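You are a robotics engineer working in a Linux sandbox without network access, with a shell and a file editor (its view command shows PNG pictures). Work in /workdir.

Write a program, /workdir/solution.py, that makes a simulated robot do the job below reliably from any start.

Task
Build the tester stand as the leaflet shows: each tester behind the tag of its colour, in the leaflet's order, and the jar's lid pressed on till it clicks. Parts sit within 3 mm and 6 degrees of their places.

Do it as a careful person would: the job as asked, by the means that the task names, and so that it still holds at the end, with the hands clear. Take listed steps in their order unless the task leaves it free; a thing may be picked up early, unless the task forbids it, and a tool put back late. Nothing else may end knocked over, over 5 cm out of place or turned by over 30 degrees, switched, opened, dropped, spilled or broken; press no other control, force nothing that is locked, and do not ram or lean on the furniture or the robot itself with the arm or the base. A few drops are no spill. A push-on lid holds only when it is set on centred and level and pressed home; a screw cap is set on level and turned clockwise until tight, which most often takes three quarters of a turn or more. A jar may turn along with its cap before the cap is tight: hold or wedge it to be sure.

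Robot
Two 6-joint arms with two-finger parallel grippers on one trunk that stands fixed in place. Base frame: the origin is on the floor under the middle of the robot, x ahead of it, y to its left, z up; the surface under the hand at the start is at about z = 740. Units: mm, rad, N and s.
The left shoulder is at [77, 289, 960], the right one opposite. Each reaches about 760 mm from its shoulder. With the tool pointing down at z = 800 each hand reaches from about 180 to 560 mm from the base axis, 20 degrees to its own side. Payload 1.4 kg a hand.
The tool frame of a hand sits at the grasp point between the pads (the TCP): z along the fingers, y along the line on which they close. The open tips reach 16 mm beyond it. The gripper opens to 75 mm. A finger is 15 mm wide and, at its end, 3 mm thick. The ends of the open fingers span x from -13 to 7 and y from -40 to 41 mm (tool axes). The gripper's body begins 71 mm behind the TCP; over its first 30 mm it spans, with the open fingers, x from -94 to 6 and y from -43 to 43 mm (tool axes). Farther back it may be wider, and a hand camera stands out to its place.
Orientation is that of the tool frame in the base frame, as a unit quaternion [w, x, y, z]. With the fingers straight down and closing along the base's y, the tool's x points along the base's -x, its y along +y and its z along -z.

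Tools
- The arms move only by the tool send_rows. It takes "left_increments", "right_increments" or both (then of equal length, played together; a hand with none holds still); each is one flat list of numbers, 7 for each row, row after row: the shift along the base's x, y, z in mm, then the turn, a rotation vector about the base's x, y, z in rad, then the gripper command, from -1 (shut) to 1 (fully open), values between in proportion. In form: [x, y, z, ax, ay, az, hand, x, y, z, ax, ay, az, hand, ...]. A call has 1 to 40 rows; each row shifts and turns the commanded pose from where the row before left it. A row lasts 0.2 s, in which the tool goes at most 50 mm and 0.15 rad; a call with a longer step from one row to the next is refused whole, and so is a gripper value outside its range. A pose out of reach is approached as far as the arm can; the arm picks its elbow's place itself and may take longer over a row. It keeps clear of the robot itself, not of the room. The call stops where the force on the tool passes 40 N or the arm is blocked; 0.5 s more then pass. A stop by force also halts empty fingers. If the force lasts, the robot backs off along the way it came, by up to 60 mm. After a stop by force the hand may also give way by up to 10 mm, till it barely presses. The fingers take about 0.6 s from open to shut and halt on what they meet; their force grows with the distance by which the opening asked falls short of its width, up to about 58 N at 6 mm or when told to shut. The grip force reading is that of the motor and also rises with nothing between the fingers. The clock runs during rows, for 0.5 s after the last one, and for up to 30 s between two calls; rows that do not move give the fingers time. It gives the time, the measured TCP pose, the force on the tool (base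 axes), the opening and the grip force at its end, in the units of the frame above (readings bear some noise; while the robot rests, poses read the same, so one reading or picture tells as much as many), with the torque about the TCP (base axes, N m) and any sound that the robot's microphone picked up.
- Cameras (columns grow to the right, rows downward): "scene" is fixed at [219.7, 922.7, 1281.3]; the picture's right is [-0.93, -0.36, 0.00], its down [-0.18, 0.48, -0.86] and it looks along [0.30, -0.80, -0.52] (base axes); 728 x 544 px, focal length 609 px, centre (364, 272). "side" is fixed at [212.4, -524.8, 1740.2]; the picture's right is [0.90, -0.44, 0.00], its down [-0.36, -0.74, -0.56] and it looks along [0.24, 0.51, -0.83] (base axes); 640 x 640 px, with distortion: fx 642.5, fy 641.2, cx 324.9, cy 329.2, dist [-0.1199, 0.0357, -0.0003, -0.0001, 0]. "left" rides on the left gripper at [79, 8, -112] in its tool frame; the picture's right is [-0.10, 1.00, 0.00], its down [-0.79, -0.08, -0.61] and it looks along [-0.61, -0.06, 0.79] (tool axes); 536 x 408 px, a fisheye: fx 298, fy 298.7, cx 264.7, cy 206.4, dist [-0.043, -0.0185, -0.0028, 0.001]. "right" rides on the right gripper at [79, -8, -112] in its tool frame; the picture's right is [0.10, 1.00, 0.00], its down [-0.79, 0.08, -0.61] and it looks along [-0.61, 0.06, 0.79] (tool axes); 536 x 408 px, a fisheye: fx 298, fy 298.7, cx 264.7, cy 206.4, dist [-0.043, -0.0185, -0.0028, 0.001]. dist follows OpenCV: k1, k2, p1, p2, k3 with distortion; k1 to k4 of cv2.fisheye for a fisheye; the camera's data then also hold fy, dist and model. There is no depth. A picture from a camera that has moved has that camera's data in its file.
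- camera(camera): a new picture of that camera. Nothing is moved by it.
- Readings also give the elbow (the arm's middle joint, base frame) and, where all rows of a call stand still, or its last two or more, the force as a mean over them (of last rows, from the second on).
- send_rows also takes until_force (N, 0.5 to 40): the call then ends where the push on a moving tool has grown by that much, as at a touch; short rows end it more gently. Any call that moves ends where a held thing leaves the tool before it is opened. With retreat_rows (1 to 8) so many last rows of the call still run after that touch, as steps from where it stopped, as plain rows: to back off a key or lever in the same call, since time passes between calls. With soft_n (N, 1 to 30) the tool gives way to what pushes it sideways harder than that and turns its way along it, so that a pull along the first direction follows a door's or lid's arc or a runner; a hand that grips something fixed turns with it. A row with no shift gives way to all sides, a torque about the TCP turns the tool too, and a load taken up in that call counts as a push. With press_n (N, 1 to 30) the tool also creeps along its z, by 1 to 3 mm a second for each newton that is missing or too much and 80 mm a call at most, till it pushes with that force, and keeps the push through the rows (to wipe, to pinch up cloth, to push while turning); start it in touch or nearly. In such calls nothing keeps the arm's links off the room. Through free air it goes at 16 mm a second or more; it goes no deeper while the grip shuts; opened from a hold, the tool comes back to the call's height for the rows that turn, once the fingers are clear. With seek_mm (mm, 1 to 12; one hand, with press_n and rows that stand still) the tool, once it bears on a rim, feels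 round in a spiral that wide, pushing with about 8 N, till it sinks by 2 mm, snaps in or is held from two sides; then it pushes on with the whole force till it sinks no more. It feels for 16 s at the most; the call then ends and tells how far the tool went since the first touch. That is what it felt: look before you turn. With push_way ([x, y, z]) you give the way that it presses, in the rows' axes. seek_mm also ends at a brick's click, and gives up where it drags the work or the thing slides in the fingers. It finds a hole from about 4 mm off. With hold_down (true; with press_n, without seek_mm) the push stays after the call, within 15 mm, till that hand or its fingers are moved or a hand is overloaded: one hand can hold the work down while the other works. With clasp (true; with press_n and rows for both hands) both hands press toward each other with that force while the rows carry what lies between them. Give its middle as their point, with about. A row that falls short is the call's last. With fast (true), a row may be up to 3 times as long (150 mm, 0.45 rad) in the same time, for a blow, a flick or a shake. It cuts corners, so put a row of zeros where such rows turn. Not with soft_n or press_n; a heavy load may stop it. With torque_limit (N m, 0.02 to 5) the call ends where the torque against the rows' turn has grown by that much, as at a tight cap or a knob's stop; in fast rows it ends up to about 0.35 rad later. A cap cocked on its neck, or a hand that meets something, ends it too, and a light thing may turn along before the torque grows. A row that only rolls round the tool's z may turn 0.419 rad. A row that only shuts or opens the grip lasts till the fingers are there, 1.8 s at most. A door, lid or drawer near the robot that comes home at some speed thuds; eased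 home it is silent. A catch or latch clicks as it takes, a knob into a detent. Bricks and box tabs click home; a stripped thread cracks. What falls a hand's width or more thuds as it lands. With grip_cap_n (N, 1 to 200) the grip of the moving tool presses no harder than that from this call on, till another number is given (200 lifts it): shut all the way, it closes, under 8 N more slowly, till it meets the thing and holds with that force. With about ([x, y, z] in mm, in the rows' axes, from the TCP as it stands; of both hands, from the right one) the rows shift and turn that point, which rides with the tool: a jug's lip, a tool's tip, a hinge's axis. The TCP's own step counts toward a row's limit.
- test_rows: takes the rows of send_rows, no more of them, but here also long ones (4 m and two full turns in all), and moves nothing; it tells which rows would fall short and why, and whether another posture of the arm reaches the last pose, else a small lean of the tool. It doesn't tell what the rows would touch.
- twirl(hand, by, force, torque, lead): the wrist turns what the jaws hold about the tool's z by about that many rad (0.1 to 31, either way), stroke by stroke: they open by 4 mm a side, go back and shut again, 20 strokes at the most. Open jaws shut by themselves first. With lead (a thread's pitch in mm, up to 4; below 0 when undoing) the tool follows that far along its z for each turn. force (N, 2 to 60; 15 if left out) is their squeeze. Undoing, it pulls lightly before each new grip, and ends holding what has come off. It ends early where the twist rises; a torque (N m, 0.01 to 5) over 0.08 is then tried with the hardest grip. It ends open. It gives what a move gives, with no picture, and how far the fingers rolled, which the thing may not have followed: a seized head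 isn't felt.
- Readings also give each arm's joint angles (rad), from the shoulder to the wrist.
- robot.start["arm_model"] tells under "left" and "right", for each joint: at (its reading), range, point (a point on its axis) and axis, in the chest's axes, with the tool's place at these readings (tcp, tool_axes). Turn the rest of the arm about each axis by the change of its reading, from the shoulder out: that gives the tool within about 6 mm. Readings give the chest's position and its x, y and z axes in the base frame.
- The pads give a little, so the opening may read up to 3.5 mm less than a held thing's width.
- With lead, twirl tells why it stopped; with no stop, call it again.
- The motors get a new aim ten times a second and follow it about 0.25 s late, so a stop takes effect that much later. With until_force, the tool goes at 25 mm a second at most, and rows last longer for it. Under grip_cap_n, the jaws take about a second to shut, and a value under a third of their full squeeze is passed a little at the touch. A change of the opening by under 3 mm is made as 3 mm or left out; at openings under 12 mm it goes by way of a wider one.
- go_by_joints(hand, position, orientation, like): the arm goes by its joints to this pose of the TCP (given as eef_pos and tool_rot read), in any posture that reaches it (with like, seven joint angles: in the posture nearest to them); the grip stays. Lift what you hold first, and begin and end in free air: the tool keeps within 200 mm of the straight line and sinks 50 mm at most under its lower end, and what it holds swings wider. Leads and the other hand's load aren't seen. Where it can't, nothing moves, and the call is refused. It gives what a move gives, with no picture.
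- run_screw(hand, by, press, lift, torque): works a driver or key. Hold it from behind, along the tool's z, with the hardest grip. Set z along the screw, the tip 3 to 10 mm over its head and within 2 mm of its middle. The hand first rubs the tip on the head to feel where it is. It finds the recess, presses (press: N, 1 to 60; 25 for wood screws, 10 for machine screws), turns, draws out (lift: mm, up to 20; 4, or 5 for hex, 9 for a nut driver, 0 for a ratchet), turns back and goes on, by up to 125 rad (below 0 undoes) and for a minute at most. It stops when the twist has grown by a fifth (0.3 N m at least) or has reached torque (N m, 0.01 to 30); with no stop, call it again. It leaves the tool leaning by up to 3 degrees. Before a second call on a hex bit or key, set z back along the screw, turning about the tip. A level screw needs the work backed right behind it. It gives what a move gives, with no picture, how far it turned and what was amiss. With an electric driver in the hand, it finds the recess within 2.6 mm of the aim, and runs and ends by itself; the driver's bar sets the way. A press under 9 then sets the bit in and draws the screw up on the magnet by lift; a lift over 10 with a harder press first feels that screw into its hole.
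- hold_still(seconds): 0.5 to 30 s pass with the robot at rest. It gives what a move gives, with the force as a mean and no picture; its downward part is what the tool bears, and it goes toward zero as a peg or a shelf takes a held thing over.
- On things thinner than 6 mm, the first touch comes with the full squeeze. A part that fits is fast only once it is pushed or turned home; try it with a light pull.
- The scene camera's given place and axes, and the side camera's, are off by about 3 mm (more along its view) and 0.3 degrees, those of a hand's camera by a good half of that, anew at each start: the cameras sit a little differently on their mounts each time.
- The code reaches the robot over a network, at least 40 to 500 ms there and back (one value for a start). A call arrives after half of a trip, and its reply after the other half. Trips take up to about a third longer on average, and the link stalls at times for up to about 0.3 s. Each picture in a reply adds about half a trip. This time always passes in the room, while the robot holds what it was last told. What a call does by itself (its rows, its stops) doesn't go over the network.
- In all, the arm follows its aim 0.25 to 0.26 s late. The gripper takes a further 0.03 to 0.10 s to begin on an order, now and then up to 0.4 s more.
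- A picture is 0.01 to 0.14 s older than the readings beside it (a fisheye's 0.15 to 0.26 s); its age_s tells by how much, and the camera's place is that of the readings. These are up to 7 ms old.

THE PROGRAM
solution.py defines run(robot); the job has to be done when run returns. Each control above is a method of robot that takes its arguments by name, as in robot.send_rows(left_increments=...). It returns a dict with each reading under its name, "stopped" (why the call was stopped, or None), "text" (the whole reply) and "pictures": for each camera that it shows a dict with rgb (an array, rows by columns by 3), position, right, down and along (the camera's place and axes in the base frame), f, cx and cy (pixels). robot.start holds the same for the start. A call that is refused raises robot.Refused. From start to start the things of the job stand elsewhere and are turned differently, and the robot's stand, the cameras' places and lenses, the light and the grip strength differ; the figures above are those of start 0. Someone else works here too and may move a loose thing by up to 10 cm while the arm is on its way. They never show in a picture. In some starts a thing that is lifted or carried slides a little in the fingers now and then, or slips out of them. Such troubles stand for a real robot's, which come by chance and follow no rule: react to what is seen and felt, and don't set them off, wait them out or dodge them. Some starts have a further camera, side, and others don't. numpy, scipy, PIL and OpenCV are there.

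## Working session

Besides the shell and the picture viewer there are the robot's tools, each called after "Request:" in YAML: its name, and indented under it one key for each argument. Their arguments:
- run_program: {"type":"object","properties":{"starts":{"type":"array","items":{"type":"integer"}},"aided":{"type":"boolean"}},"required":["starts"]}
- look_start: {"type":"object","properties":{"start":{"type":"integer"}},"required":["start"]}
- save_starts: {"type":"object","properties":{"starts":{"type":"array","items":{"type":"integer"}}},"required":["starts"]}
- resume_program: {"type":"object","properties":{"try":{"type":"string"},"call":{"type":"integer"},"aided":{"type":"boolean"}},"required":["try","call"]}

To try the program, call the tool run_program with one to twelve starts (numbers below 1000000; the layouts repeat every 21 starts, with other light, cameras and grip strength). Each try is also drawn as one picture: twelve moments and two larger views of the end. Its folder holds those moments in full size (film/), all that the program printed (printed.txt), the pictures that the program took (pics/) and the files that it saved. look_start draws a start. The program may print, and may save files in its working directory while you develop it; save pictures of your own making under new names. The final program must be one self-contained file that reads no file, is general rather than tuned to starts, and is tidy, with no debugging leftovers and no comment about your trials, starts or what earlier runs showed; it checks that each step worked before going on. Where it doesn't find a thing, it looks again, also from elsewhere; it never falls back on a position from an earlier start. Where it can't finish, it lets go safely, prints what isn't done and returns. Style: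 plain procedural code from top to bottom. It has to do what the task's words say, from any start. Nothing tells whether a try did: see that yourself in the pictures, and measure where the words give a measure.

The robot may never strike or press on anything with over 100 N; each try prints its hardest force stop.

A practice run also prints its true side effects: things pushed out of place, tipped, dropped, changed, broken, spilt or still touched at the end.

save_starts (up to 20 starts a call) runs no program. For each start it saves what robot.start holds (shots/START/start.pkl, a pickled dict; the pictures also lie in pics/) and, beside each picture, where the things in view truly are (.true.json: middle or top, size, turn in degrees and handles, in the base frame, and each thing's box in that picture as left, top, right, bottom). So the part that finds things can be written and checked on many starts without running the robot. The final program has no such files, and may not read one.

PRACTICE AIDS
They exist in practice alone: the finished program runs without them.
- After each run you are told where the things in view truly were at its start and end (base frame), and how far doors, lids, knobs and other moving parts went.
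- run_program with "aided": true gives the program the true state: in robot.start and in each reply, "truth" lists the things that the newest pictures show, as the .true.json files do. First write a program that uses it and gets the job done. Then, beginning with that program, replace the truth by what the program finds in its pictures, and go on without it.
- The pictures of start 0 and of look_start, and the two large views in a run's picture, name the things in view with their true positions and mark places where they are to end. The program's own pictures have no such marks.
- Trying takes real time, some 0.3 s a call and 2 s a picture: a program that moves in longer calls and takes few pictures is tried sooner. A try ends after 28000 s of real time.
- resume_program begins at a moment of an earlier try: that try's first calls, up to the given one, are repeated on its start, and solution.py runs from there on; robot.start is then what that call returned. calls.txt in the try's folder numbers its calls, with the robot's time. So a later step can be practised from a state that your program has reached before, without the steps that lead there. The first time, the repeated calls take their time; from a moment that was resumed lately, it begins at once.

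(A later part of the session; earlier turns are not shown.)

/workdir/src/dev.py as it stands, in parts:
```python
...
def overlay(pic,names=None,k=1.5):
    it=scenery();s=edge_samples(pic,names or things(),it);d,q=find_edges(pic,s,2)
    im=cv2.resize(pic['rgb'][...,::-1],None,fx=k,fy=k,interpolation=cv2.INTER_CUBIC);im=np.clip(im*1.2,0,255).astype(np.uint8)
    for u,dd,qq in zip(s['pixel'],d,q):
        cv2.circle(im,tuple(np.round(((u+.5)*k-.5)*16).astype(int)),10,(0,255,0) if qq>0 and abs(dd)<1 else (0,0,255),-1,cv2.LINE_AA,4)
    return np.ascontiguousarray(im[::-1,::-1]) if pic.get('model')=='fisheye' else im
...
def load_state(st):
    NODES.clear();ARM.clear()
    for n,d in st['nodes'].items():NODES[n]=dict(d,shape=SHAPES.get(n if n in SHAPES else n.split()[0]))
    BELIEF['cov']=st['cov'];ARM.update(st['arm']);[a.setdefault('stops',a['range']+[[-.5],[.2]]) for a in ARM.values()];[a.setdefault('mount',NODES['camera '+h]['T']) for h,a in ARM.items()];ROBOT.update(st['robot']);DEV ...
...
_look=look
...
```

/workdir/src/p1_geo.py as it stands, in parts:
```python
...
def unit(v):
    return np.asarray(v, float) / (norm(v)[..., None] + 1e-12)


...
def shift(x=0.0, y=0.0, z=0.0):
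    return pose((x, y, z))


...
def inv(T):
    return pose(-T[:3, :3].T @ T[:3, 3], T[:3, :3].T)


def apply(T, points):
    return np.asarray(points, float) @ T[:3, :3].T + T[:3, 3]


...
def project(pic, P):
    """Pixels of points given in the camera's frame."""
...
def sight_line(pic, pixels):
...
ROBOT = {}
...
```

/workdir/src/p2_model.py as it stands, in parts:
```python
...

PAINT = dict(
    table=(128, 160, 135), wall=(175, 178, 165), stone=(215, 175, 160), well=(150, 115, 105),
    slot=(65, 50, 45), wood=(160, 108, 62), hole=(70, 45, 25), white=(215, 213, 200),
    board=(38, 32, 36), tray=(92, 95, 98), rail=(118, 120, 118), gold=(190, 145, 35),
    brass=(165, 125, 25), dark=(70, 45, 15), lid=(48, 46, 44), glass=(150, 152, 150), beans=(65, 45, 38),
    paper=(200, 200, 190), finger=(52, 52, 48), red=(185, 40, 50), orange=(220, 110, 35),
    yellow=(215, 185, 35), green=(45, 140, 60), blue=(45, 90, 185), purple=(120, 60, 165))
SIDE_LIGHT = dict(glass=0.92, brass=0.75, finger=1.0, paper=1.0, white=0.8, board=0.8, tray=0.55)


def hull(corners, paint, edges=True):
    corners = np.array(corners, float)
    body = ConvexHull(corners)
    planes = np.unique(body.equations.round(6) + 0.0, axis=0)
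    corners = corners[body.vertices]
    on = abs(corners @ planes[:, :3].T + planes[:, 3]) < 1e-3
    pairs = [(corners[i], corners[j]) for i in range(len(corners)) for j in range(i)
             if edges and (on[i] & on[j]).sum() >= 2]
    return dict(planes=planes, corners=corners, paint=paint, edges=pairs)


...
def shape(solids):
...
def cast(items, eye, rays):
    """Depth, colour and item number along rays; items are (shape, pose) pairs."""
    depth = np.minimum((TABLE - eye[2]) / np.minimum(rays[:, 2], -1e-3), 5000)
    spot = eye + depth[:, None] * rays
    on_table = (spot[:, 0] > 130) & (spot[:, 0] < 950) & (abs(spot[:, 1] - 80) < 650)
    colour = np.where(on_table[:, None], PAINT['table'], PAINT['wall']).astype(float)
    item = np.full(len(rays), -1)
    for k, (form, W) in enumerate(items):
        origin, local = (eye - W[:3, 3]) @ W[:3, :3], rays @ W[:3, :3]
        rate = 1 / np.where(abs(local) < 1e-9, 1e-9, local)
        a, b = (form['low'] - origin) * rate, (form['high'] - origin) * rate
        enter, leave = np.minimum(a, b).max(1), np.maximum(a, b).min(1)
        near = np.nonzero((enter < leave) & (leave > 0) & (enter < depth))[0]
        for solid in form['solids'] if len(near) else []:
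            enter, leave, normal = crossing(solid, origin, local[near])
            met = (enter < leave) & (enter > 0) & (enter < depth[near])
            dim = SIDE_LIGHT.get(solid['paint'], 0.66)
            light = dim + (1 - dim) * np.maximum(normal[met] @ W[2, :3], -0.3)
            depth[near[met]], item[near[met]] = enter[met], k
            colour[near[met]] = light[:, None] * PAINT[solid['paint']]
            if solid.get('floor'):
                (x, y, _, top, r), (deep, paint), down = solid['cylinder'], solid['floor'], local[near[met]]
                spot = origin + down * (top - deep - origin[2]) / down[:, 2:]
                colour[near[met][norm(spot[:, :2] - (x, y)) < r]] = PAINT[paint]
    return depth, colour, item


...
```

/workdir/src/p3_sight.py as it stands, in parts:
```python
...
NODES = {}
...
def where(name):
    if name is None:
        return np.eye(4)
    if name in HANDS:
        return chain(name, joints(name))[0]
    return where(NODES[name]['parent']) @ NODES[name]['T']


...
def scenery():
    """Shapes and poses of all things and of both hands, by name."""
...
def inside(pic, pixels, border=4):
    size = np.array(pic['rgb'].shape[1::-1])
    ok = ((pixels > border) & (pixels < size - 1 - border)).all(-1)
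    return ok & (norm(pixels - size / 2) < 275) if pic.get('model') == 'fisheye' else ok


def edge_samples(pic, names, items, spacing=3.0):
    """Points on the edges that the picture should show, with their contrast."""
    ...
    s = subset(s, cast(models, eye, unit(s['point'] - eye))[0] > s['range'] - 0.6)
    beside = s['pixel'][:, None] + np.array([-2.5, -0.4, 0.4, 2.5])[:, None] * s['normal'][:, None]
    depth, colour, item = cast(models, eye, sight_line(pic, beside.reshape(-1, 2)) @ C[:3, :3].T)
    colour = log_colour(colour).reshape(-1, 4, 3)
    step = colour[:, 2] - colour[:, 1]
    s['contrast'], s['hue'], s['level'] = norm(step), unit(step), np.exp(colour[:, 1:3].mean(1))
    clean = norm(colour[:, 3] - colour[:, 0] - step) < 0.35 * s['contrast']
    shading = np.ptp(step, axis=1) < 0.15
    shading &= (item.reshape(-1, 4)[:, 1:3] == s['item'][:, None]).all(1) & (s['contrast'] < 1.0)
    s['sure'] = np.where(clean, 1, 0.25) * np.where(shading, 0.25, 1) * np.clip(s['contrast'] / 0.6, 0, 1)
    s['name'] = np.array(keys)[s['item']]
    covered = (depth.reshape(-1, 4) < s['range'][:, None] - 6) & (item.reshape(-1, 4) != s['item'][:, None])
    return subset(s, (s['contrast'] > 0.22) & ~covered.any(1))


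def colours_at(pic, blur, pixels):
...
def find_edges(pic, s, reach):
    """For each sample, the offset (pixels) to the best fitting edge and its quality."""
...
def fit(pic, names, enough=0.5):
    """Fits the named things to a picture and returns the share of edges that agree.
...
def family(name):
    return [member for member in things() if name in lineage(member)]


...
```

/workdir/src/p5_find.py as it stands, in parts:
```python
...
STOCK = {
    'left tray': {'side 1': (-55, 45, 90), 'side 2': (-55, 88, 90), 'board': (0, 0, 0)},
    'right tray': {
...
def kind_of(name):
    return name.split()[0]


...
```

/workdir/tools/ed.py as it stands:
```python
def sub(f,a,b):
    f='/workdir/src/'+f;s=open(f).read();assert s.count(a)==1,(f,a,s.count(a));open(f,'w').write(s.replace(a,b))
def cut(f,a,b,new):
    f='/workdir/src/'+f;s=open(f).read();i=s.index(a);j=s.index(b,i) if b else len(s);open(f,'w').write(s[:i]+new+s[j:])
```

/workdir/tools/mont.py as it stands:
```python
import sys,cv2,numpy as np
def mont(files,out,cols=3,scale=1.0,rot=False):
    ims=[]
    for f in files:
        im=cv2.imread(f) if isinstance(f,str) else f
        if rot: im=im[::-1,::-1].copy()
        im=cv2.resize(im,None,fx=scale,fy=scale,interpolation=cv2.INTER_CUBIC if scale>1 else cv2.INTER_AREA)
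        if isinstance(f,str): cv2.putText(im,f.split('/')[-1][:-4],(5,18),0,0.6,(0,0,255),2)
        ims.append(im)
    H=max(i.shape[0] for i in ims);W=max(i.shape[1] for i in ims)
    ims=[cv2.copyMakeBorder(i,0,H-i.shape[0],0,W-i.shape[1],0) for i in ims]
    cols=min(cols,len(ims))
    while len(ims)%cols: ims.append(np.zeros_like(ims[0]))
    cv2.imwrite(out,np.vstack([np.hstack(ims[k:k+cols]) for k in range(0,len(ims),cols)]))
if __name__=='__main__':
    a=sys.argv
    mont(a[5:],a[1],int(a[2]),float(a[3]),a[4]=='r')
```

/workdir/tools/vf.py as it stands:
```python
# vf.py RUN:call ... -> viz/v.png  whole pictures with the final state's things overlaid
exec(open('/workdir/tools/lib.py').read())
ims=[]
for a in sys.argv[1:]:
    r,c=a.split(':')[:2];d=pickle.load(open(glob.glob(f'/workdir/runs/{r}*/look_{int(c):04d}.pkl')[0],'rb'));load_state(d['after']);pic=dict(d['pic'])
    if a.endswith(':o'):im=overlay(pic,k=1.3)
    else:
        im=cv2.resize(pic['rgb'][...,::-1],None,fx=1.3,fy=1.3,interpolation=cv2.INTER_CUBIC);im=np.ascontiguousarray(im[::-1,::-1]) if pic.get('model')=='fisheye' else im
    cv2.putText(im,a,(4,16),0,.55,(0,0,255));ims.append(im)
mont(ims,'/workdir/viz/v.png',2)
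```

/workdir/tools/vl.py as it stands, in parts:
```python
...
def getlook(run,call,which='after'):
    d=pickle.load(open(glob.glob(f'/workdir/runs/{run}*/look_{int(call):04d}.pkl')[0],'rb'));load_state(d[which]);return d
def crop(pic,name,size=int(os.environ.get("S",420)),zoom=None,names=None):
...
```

View /workdir/viz/v.png

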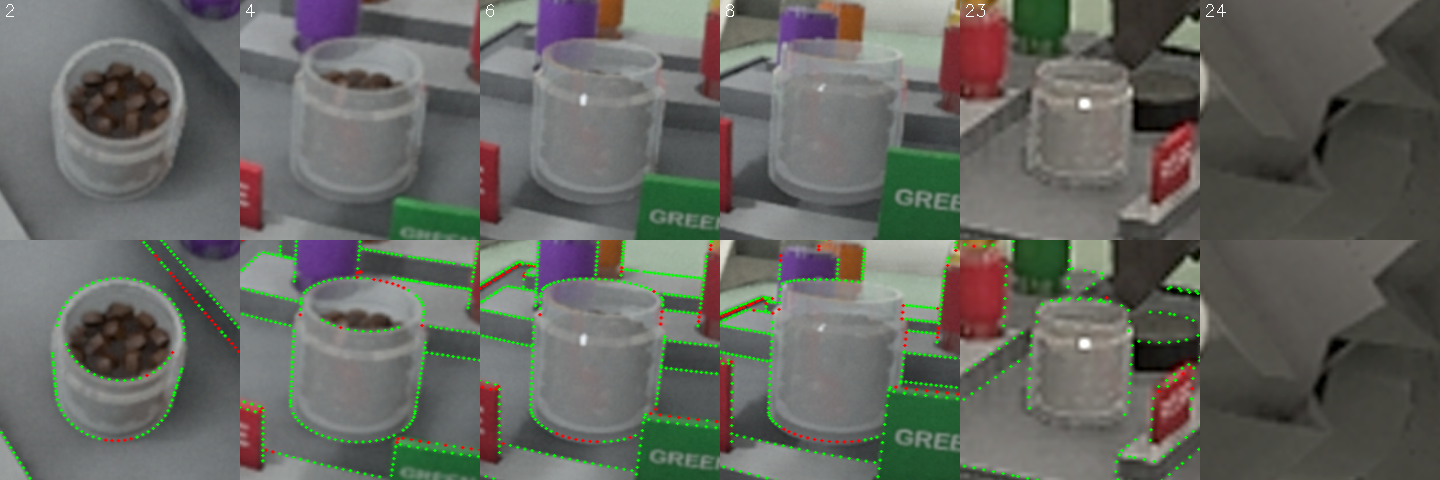

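```bash
cd /workdir && S=240 python tools/vl.py 016_start4 10 12 14 17 20 22
```

```text
(no output)
```

View /workdir/viz/v.png

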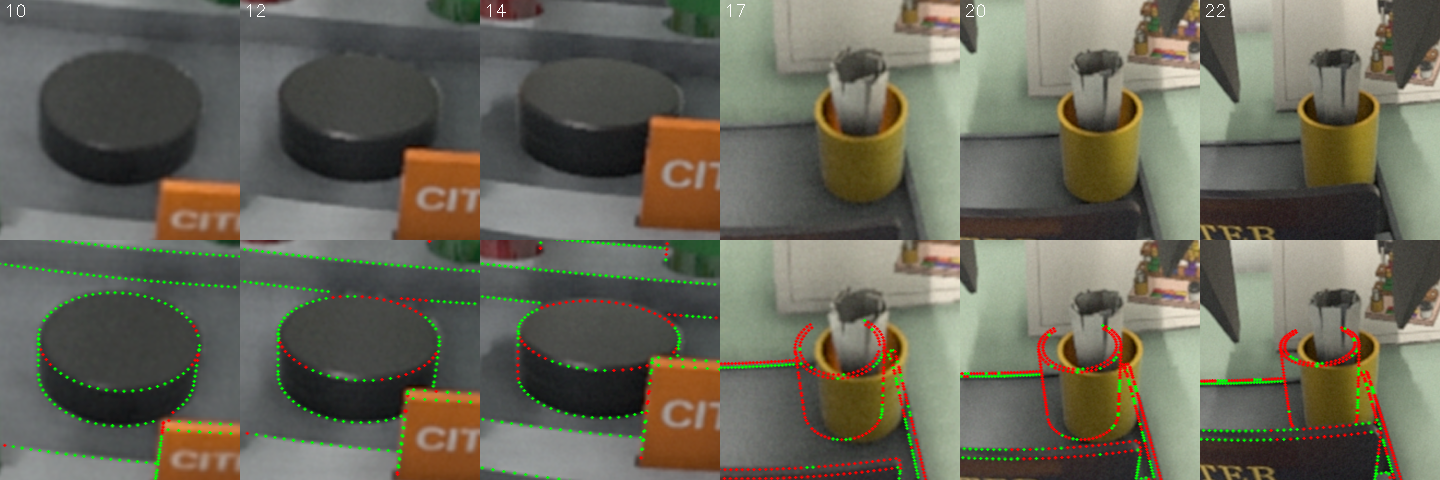

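```bash
cd /workdir && cat > /tmp/t.py <<'E'
exec(open('/workdir/tools/vl.py').read().split("if __name__")[0])
ims=[]
for c in (17,20,22):
    d=getlook('016_start4',c);pic=dict(d['pic'])
    print(fit(pic,['cup'],0),NODES['cup']['T'][:3,3])
    ims.append(crop(pic,'cup',400))
    C=where(pic['node'])
    for nm,p in (('wall',unit((C[:3,3]-where('cup')[:3,3])*[1,1,0])*19+[0,0,30]),('paper',[0,0,70])):
        print(nm,colours_at(pic,1.,project(pic,apply(inv(C),where('cup')[:3,3]+p))[None]))
cv2.imwrite('/workdir/viz/v.png',np.hstack(ims))
E
python /tmp/t.py
```

```text
0.4429282972669944 [105.14  67.89   6.03]
wall [[66.61 53.99 12.1 ]]
paper [[54.03 52.27 43.84]]
0.12365554175561574 [97.21 71.61  5.99]
wall [[65.09 52.99 11.49]]
paper [[82.07 81.39 72.41]]
0.417776790473829 [104.66  67.86   6.02]
wall [[63.1  49.08  8.96]]
paper [[111.97 112.28 102.79]]
```

View /workdir/viz/v.png

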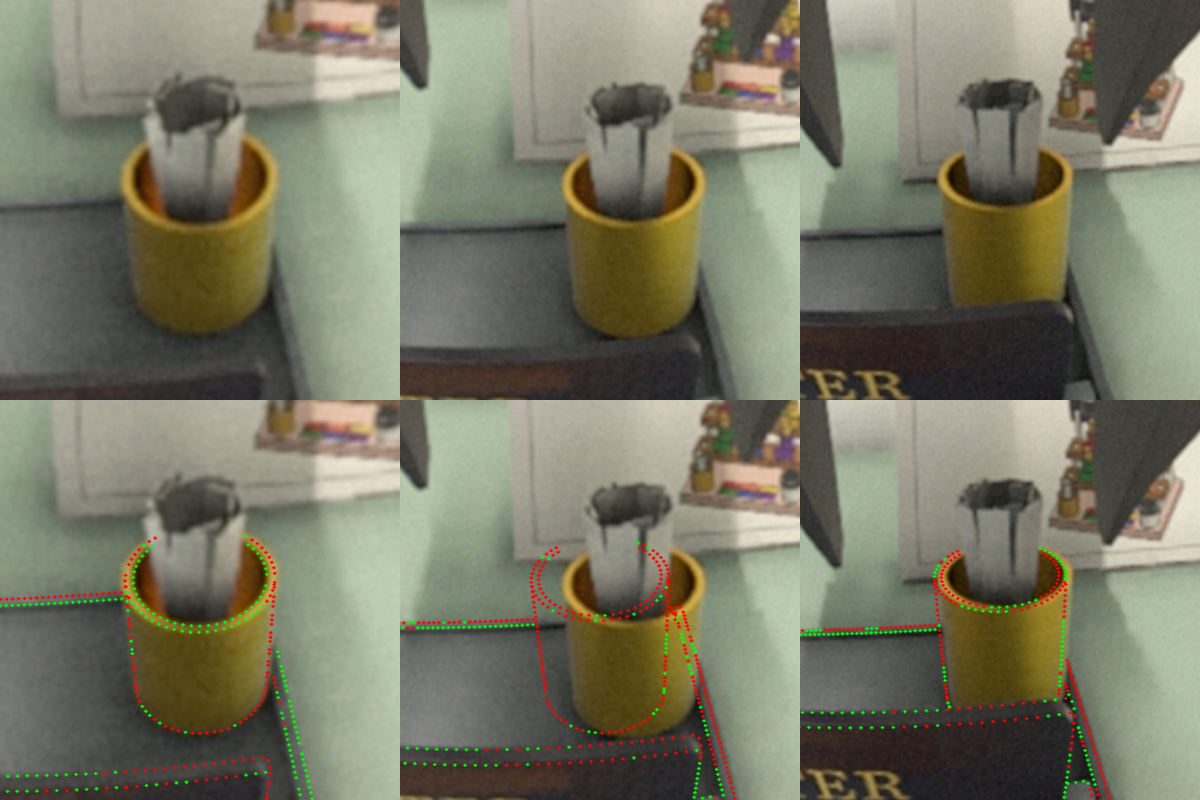

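```bash
cd /workdir && cat > /tmp/t.py <<'E'
exec(open('/workdir/tools/vl.py').read().split("if __name__")[0])
for c in (17,20,22):
    d=getlook('016_start4',c);pic=dict(d['pic'])
    NODES['cup']['T']=shift(105,68,6);print(fit(pic,['cup'],0),NODES['cup']['T'][:3,3])
    s=edge_samples(pic,['cup'],scenery(),2);o,q=find_edges(pic,s,4)
    cen=project(pic,apply(inv(where(pic['node']))@where('cup'),np.c_[0*o,0*o,apply(inv(where('cup')),s['point'])[:,2]]))
    out=np.sign(((s['pixel']-cen)*s['normal']).sum(1))*o*s['range']/pic['f']
    for e in np.unique(s['edge']):
        m=(s['edge']==e)&(q>0);print('  edge',e%1000,(s['edge']==e).sum(),m.sum(),np.percentile(out[m],[15,50,85]) if m.any() else '',s['sure'][s['edge']==e].mean().round(2))
E
python /tmp/t.py; python tools/vf.py 016_start4:17:o 016_start4:20:o
```

```text
0.43972642098283365 [106.11  67.68   6.01]
  edge 0 27 27 [-1.69 -1.14  1.36] 0.97
  edge 1 45 41 [-1.48  0.07  0.39] 0.31
  edge 2 18 17 [-1.93 -0.99 -0.45] 0.96
  edge 3 18 18 [-2.56 -1.61  0.22] 0.83
  edge 4 37 37 [-0.46 -0.05  0.42] 0.82
0.37931402277086024 [106.42  67.4    6.01]
  edge 0 20 20 [-2.2  -1.71  1.  ] 0.96
  edge 1 47 44 [-1.74 -0.13  0.07] 0.46
  edge 2 24 23 [-1.5  -1.28 -0.6 ] 1.0
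  edge 3 24 24 [-1.7  -1.03 -0.75] 0.88
  edge 4 39 39 [-0.39 -0.17  0.16] 0.92
0.44042768998147025 [107.53  66.75   6.01]
  edge 0 2 2 [-0.94 -0.59 -0.23] 1.0
  edge 1 47 44 [-0.91 -0.14  0.49] 0.49
  edge 2 25 25 [-0.1   0.1   0.83] 1.0
  edge 3 25 15 [-2.    0.29  0.82] 0.91
  edge 4 39 39 [-1.31 -0.49  1.2 ] 0.92
```

View /workdir/viz/v.png

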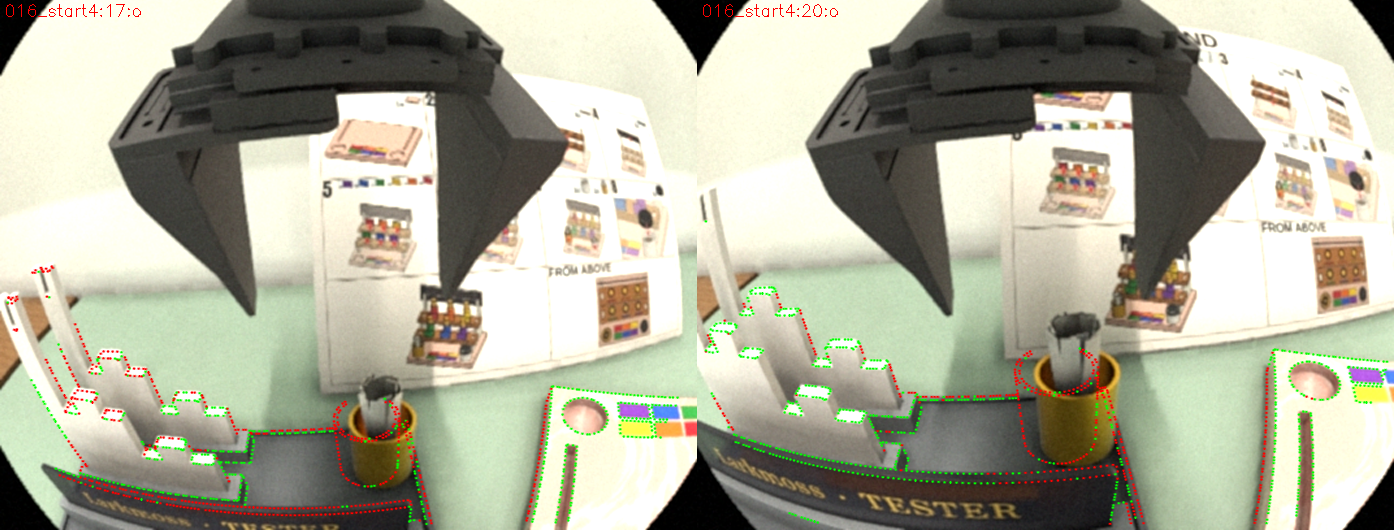

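```bash
cd /workdir && cat > tools/colcal.py <<'E'
exec(open('/workdir/tools/lib.py').read())
from collections import defaultdict
acc=defaultdict(list)
names=list(PAINT);real=dict(PAINT);light=dict(SIDE_LIGHT)
for k,n in enumerate(names):PAINT[n]=(k+1,1000.,1000.)
SIDE_LIGHT.clear();SIDE_LIGHT.update({n:0. for n in names})
for pat in sys.argv[1:]:
  fs=sorted(glob.glob(f'/workdir/runs/{pat}*/look_*.pkl'))
  for f in fs[::max(1,len(fs)//40)]:
    d=pickle.load(open(f,'rb'));pic=dict(d['pic'])
    if min([v for v in pic['share'].values() if v>-1]+[1])<.4 or not pic['share']:continue
    load_state(d['after']);C=where(pic['node']);h,w=pic['rgb'].shape[:2]
    uv=np.stack(np.meshgrid(np.arange(6,w-6,3.),np.arange(6,h-6,3.)),-1);sh=uv.shape[:2];uv=uv.reshape(-1,2)
    for n in names:SIDE_LIGHT[n]=.5
    dep,col,item=cast(list(scenery().values()),C[:3,3],sight_line(pic,uv)@C[:3,:3].T)
    L=col[:,1]/1000;idx=np.round(col[:,0]/L).astype(int)-1;lab=(idx*3+np.digitize(L,[.62,.9])).reshape(sh).astype(np.float32)
    same=(cv2.erode(lab,np.ones((3,3)))==cv2.dilate(lab,np.ones((3,3)))).ravel()&inside(pic,uv)&(dep<(450 if 'fisheye'==pic.get('model') else 1500));lab=lab.ravel().astype(int)
    obs=colours_at(pic,.7,uv);t=same&(lab==2)
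    if t.sum()<150:continue
    gain=np.median(obs[t],0)/real['table']
    for l in np.unique(lab[same]):
        m=same&(lab==l)
        if m.sum()>3:acc[l].append(np.median(obs[m],0)/gain)
for k,n in enumerate(names):
    print('%-7s model %-16s x%.2f'%(n,real[n],light.get(n,.66)),*['| %s %s n%d'%(t,np.median(acc[3*k+j],0).round().astype(int),len(acc[3*k+j])) for j,t in((2,'top'),(0,'side')) if acc[3*k+j]])
E
python tools/colcal.py 015 016 014
```

```text
table   model (128, 160, 135)  x0.66 | top [128 160 135] n78
wall    model (175, 178, 165)  x0.66 | top [80 88 73] n35
stone   model (215, 175, 160)  x0.66 | top [182 165 147] n54 | side [92 88 75] n33
well    model (150, 115, 105)  x0.66 | top [142 123 107] n31
slot    model (65, 50, 45)     x0.66 | top [86 67 57] n2
wood    model (160, 108, 62)   x0.66 | top [126  95  56] n29 | side [83 61 34] n27
hole    model (70, 45, 25)     x0.66 | top [54 40 20] n25
white   model (215, 213, 200)  x0.80 | top [202 230 214] n2 | side [129 138 124] n50
board   model (38, 32, 36)     x0.80 | top [43 47 47] n6 | side [35 38 37] n43
tray    model (92, 95, 98)     x0.55 | top [83 93 91] n72 | side [49 59 58] n19
rail    model (118, 120, 118)  x0.66 | top [106 121 117] n37 | side [51 57 57] n53
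gold    model (190, 145, 35)   x0.66 | top [164 143  35] n3 | side [115  92  21] n31
brass   model (165, 125, 25)   x0.75 | side [80 79 27] n12
dark    model (70, 45, 15)     x0.66 | top [76 86 62] n1
lid     model (48, 46, 44)     x0.66 | top [43 50 46] n18 | side [53 63 61] n17
glass   model (150, 152, 150)  x0.92 | top [106 120 118] n20 | side [88 97 93] n25
beans   model (65, 45, 38)     x0.66 | top [32 26 19] n1
paper   model (200, 200, 190)  x1.00 | top [119 131 115] n3 | side [124 139 126] n14
finger  model (52, 52, 48)     x1.00 | top [61 68 63] n42 | side [39 45 40] n75
red     model (185, 40, 50)    x0.66 | top [181  60  63] n20 | side [98 28 32] n43
orange  model (220, 110, 35)   x0.66 | top [219 121  48] n12 | side [109  61  20] n39
yellow  model (215, 185, 35)   x0.66 | top [206 194  43] n15 | side [122 114  17] n39
green   model (45, 140, 60)    x0.66 | top [ 50 152  70] n24 | side [22 79 36] n40
blue    model (45, 90, 185)    x0.66 | top [ 54 102 199] n21 | side [ 25  57 114] n30
purple  model (120, 60, 165)   x0.66 | top [117  71 169] n17 | side [ 66  37 103] n36
```

```bash
cd /workdir && cat > tools/relook.py <<'E'
# relook.py RUN [every] : mean shares when the saved looks are fitted again
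exec(open('/workdir/tools/lib.py').read())
from collections import defaultdict
def relook(f):
    d=pickle.load(open(f,'rb'));load_state(d['before']);pic={k:v for k,v in d['pic'].items() if k not in('share','astray')}
    for n in NODES.values():n.setdefault('seen',True)
    cam=pic['node'][7:]
    class L:
        def camera(s,camera):return dict(pictures={camera:pic})
    ROBOT['link']=L();return _look(cam,*d['wanted']),d
if __name__=='__main__':
    acc=defaultdict(list);t=time.time()
    for a in sys.argv[1:]:
        r,k=(a+':1').split(':')[:2]
        for f in sorted(glob.glob(f'/workdir/runs/{r}*/look_*.pkl'))[::int(k)]:
            for n,v in relook(f)[0]['share'].items():
                if v>-1:acc[kind_of(n)].append(v)
    print(' | '.join('%s n%d %.2f/%.2f'%(n,len(v),np.percentile(v,15),np.mean(v)) for n,v in acc.items()),'%.0fs'%(time.time()-t))
E
python tools/relook.py 016 014:2 013:2; cat > /tmp/e3.py <<'E'
exec(open('/workdir/tools/ed.py').read())
cut('p2_model.py','PAINT = dict(','def hull(','''PAINT = dict(
    table=(128, 160, 135), wall=(165, 178, 165), stone=(185, 165, 147), well=(142, 120, 105),
    slot=(70, 57, 48), wood=(132, 96, 56), hole=(54, 40, 20), white=(205, 220, 206),
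    board=(42, 44, 44), tray=(83, 93, 91), rail=(106, 121, 117), gold=(165, 140, 35),
    brass=(150, 130, 30), dark=(55, 40, 15), lid=(50, 56, 53), glass=(135, 146, 143), beans=(45, 35, 27),
    paper=(150, 165, 150), finger=(45, 50, 45), red=(181, 52, 58), orange=(215, 120, 42),
    yellow=(206, 194, 38), green=(46, 148, 66), blue=(48, 102, 200), purple=(118, 68, 175))
SIDE_LIGHT = dict(glass=0.9, finger=1.0, paper=1.0, white=0.65, board=0.82, wood=0.64, gold=0.68)


''')
sub('p2_model.py',"SIDE_LIGHT.get(solid['paint'], 0.66)","SIDE_LIGHT.get(solid['paint'], 0.56)")
sub('p3_sight.py',"(s['contrast'] < 1.0)","(s['contrast'] < 1.3)")
E
python /tmp/e3.py; python tools/relook.py 016 014:2 013:2
```

```text
right n25 0.58/0.76 | plinth n47 0.71/0.80 | step n12 0.74/0.84 | left n39 0.36/0.59 | jar n5 0.83/0.90 | lid n3 0.64/0.77 | cup n3 0.21/0.32 | board n8 0.53/0.68 | tag n18 0.49/0.65 24s
right n25 0.58/0.76 | plinth n47 0.71/0.79 | step n12 0.74/0.82 | left n40 0.38/0.59 | jar n5 0.85/0.91 | lid n3 0.73/0.82 | cup n3 0.24/0.34 | board n8 0.54/0.65 | tag n18 0.51/0.65 24s
```

```bash
cd /workdir && cat > /tmp/t.py <<'E'
exec(open('/workdir/tools/relook.py').read().split("if __name__")[0])
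ims=[]
for r in ('013','014','016','015_start0','015_start2'):
  for f in sorted(glob.glob(f'/workdir/runs/{r}*/look_*.pkl')):
    d=pickle.load(open(f,'rb'))
    if d['pic']['node']!='camera left':continue
    pic,d=relook(f);v=pic['share'].get('left tray',-1)
    if v<0:continue
    n=edge_samples(pic,family('left tray'),scenery())['sure'].sum()
    print(r,f[-8:-4],round(v,2),int(n),end=' | ')
    if v<.62 and n>120:
        fit(pic,family('left tray'),0);im=overlay(pic,k=1.3);cv2.putText(im,r+f[-9:-4],(4,16),0,.55,(0,0,255));ims.append(im)
print(len(ims));mont(ims[::max(1,len(ims)//4)][:4],'/workdir/viz/v.png',2)
E
python /tmp/t.py
```

```text
013 0074 0.7 985 | 013 0077 0.7 988 | 013 0087 0.92 129 | 013 0090 0.98 105 | 013 0099 0.9 136 | 013 0101 0.36 673 | 013 0103 0.56 670 | 013 0111 0.51 90 | 013 0114 0.65 111 | 013 0123 0.53 95 | 013 0125 0.66 334 | 013 0128 0.63 356 | 013 0138 0.27 57 | 013 0141 0.52 97 | 013 0150 0.11 80 | 014 0125 0.69 337 | 014 0128 0.6 358 | 014 0137 0.33 55 | 014 0140 0.51 95 | 014 0151 0.43 83 | 014 0168 0.51 104 | 014 0179 0.57 105 | 014 0193 0.52 105 | 014 0203 0.55 105 | 014 0216 0.52 103 | 014 0226 0.53 104 | 014 0238 0.49 103 | 014 0248 0.5 104 | 014 0262 0.48 106 | 014 0272 0.51 107 | 014 0287 0.52 106 | 014 0297 0.54 105 | 016 0015 0.91 315 | 016 0017 0.55 380 | 016 0020 0.72 396 | 016 0022 0.82 379 | 015_start0 0008 0.77 262 | 015_start0 0011 0.78 287 | 015_start0 0013 0.87 663 | 015_start2 0010 0.62 321 | 015_start2 0012 0.84 162 | 015_start2 0014 0.61 432 | 5
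```

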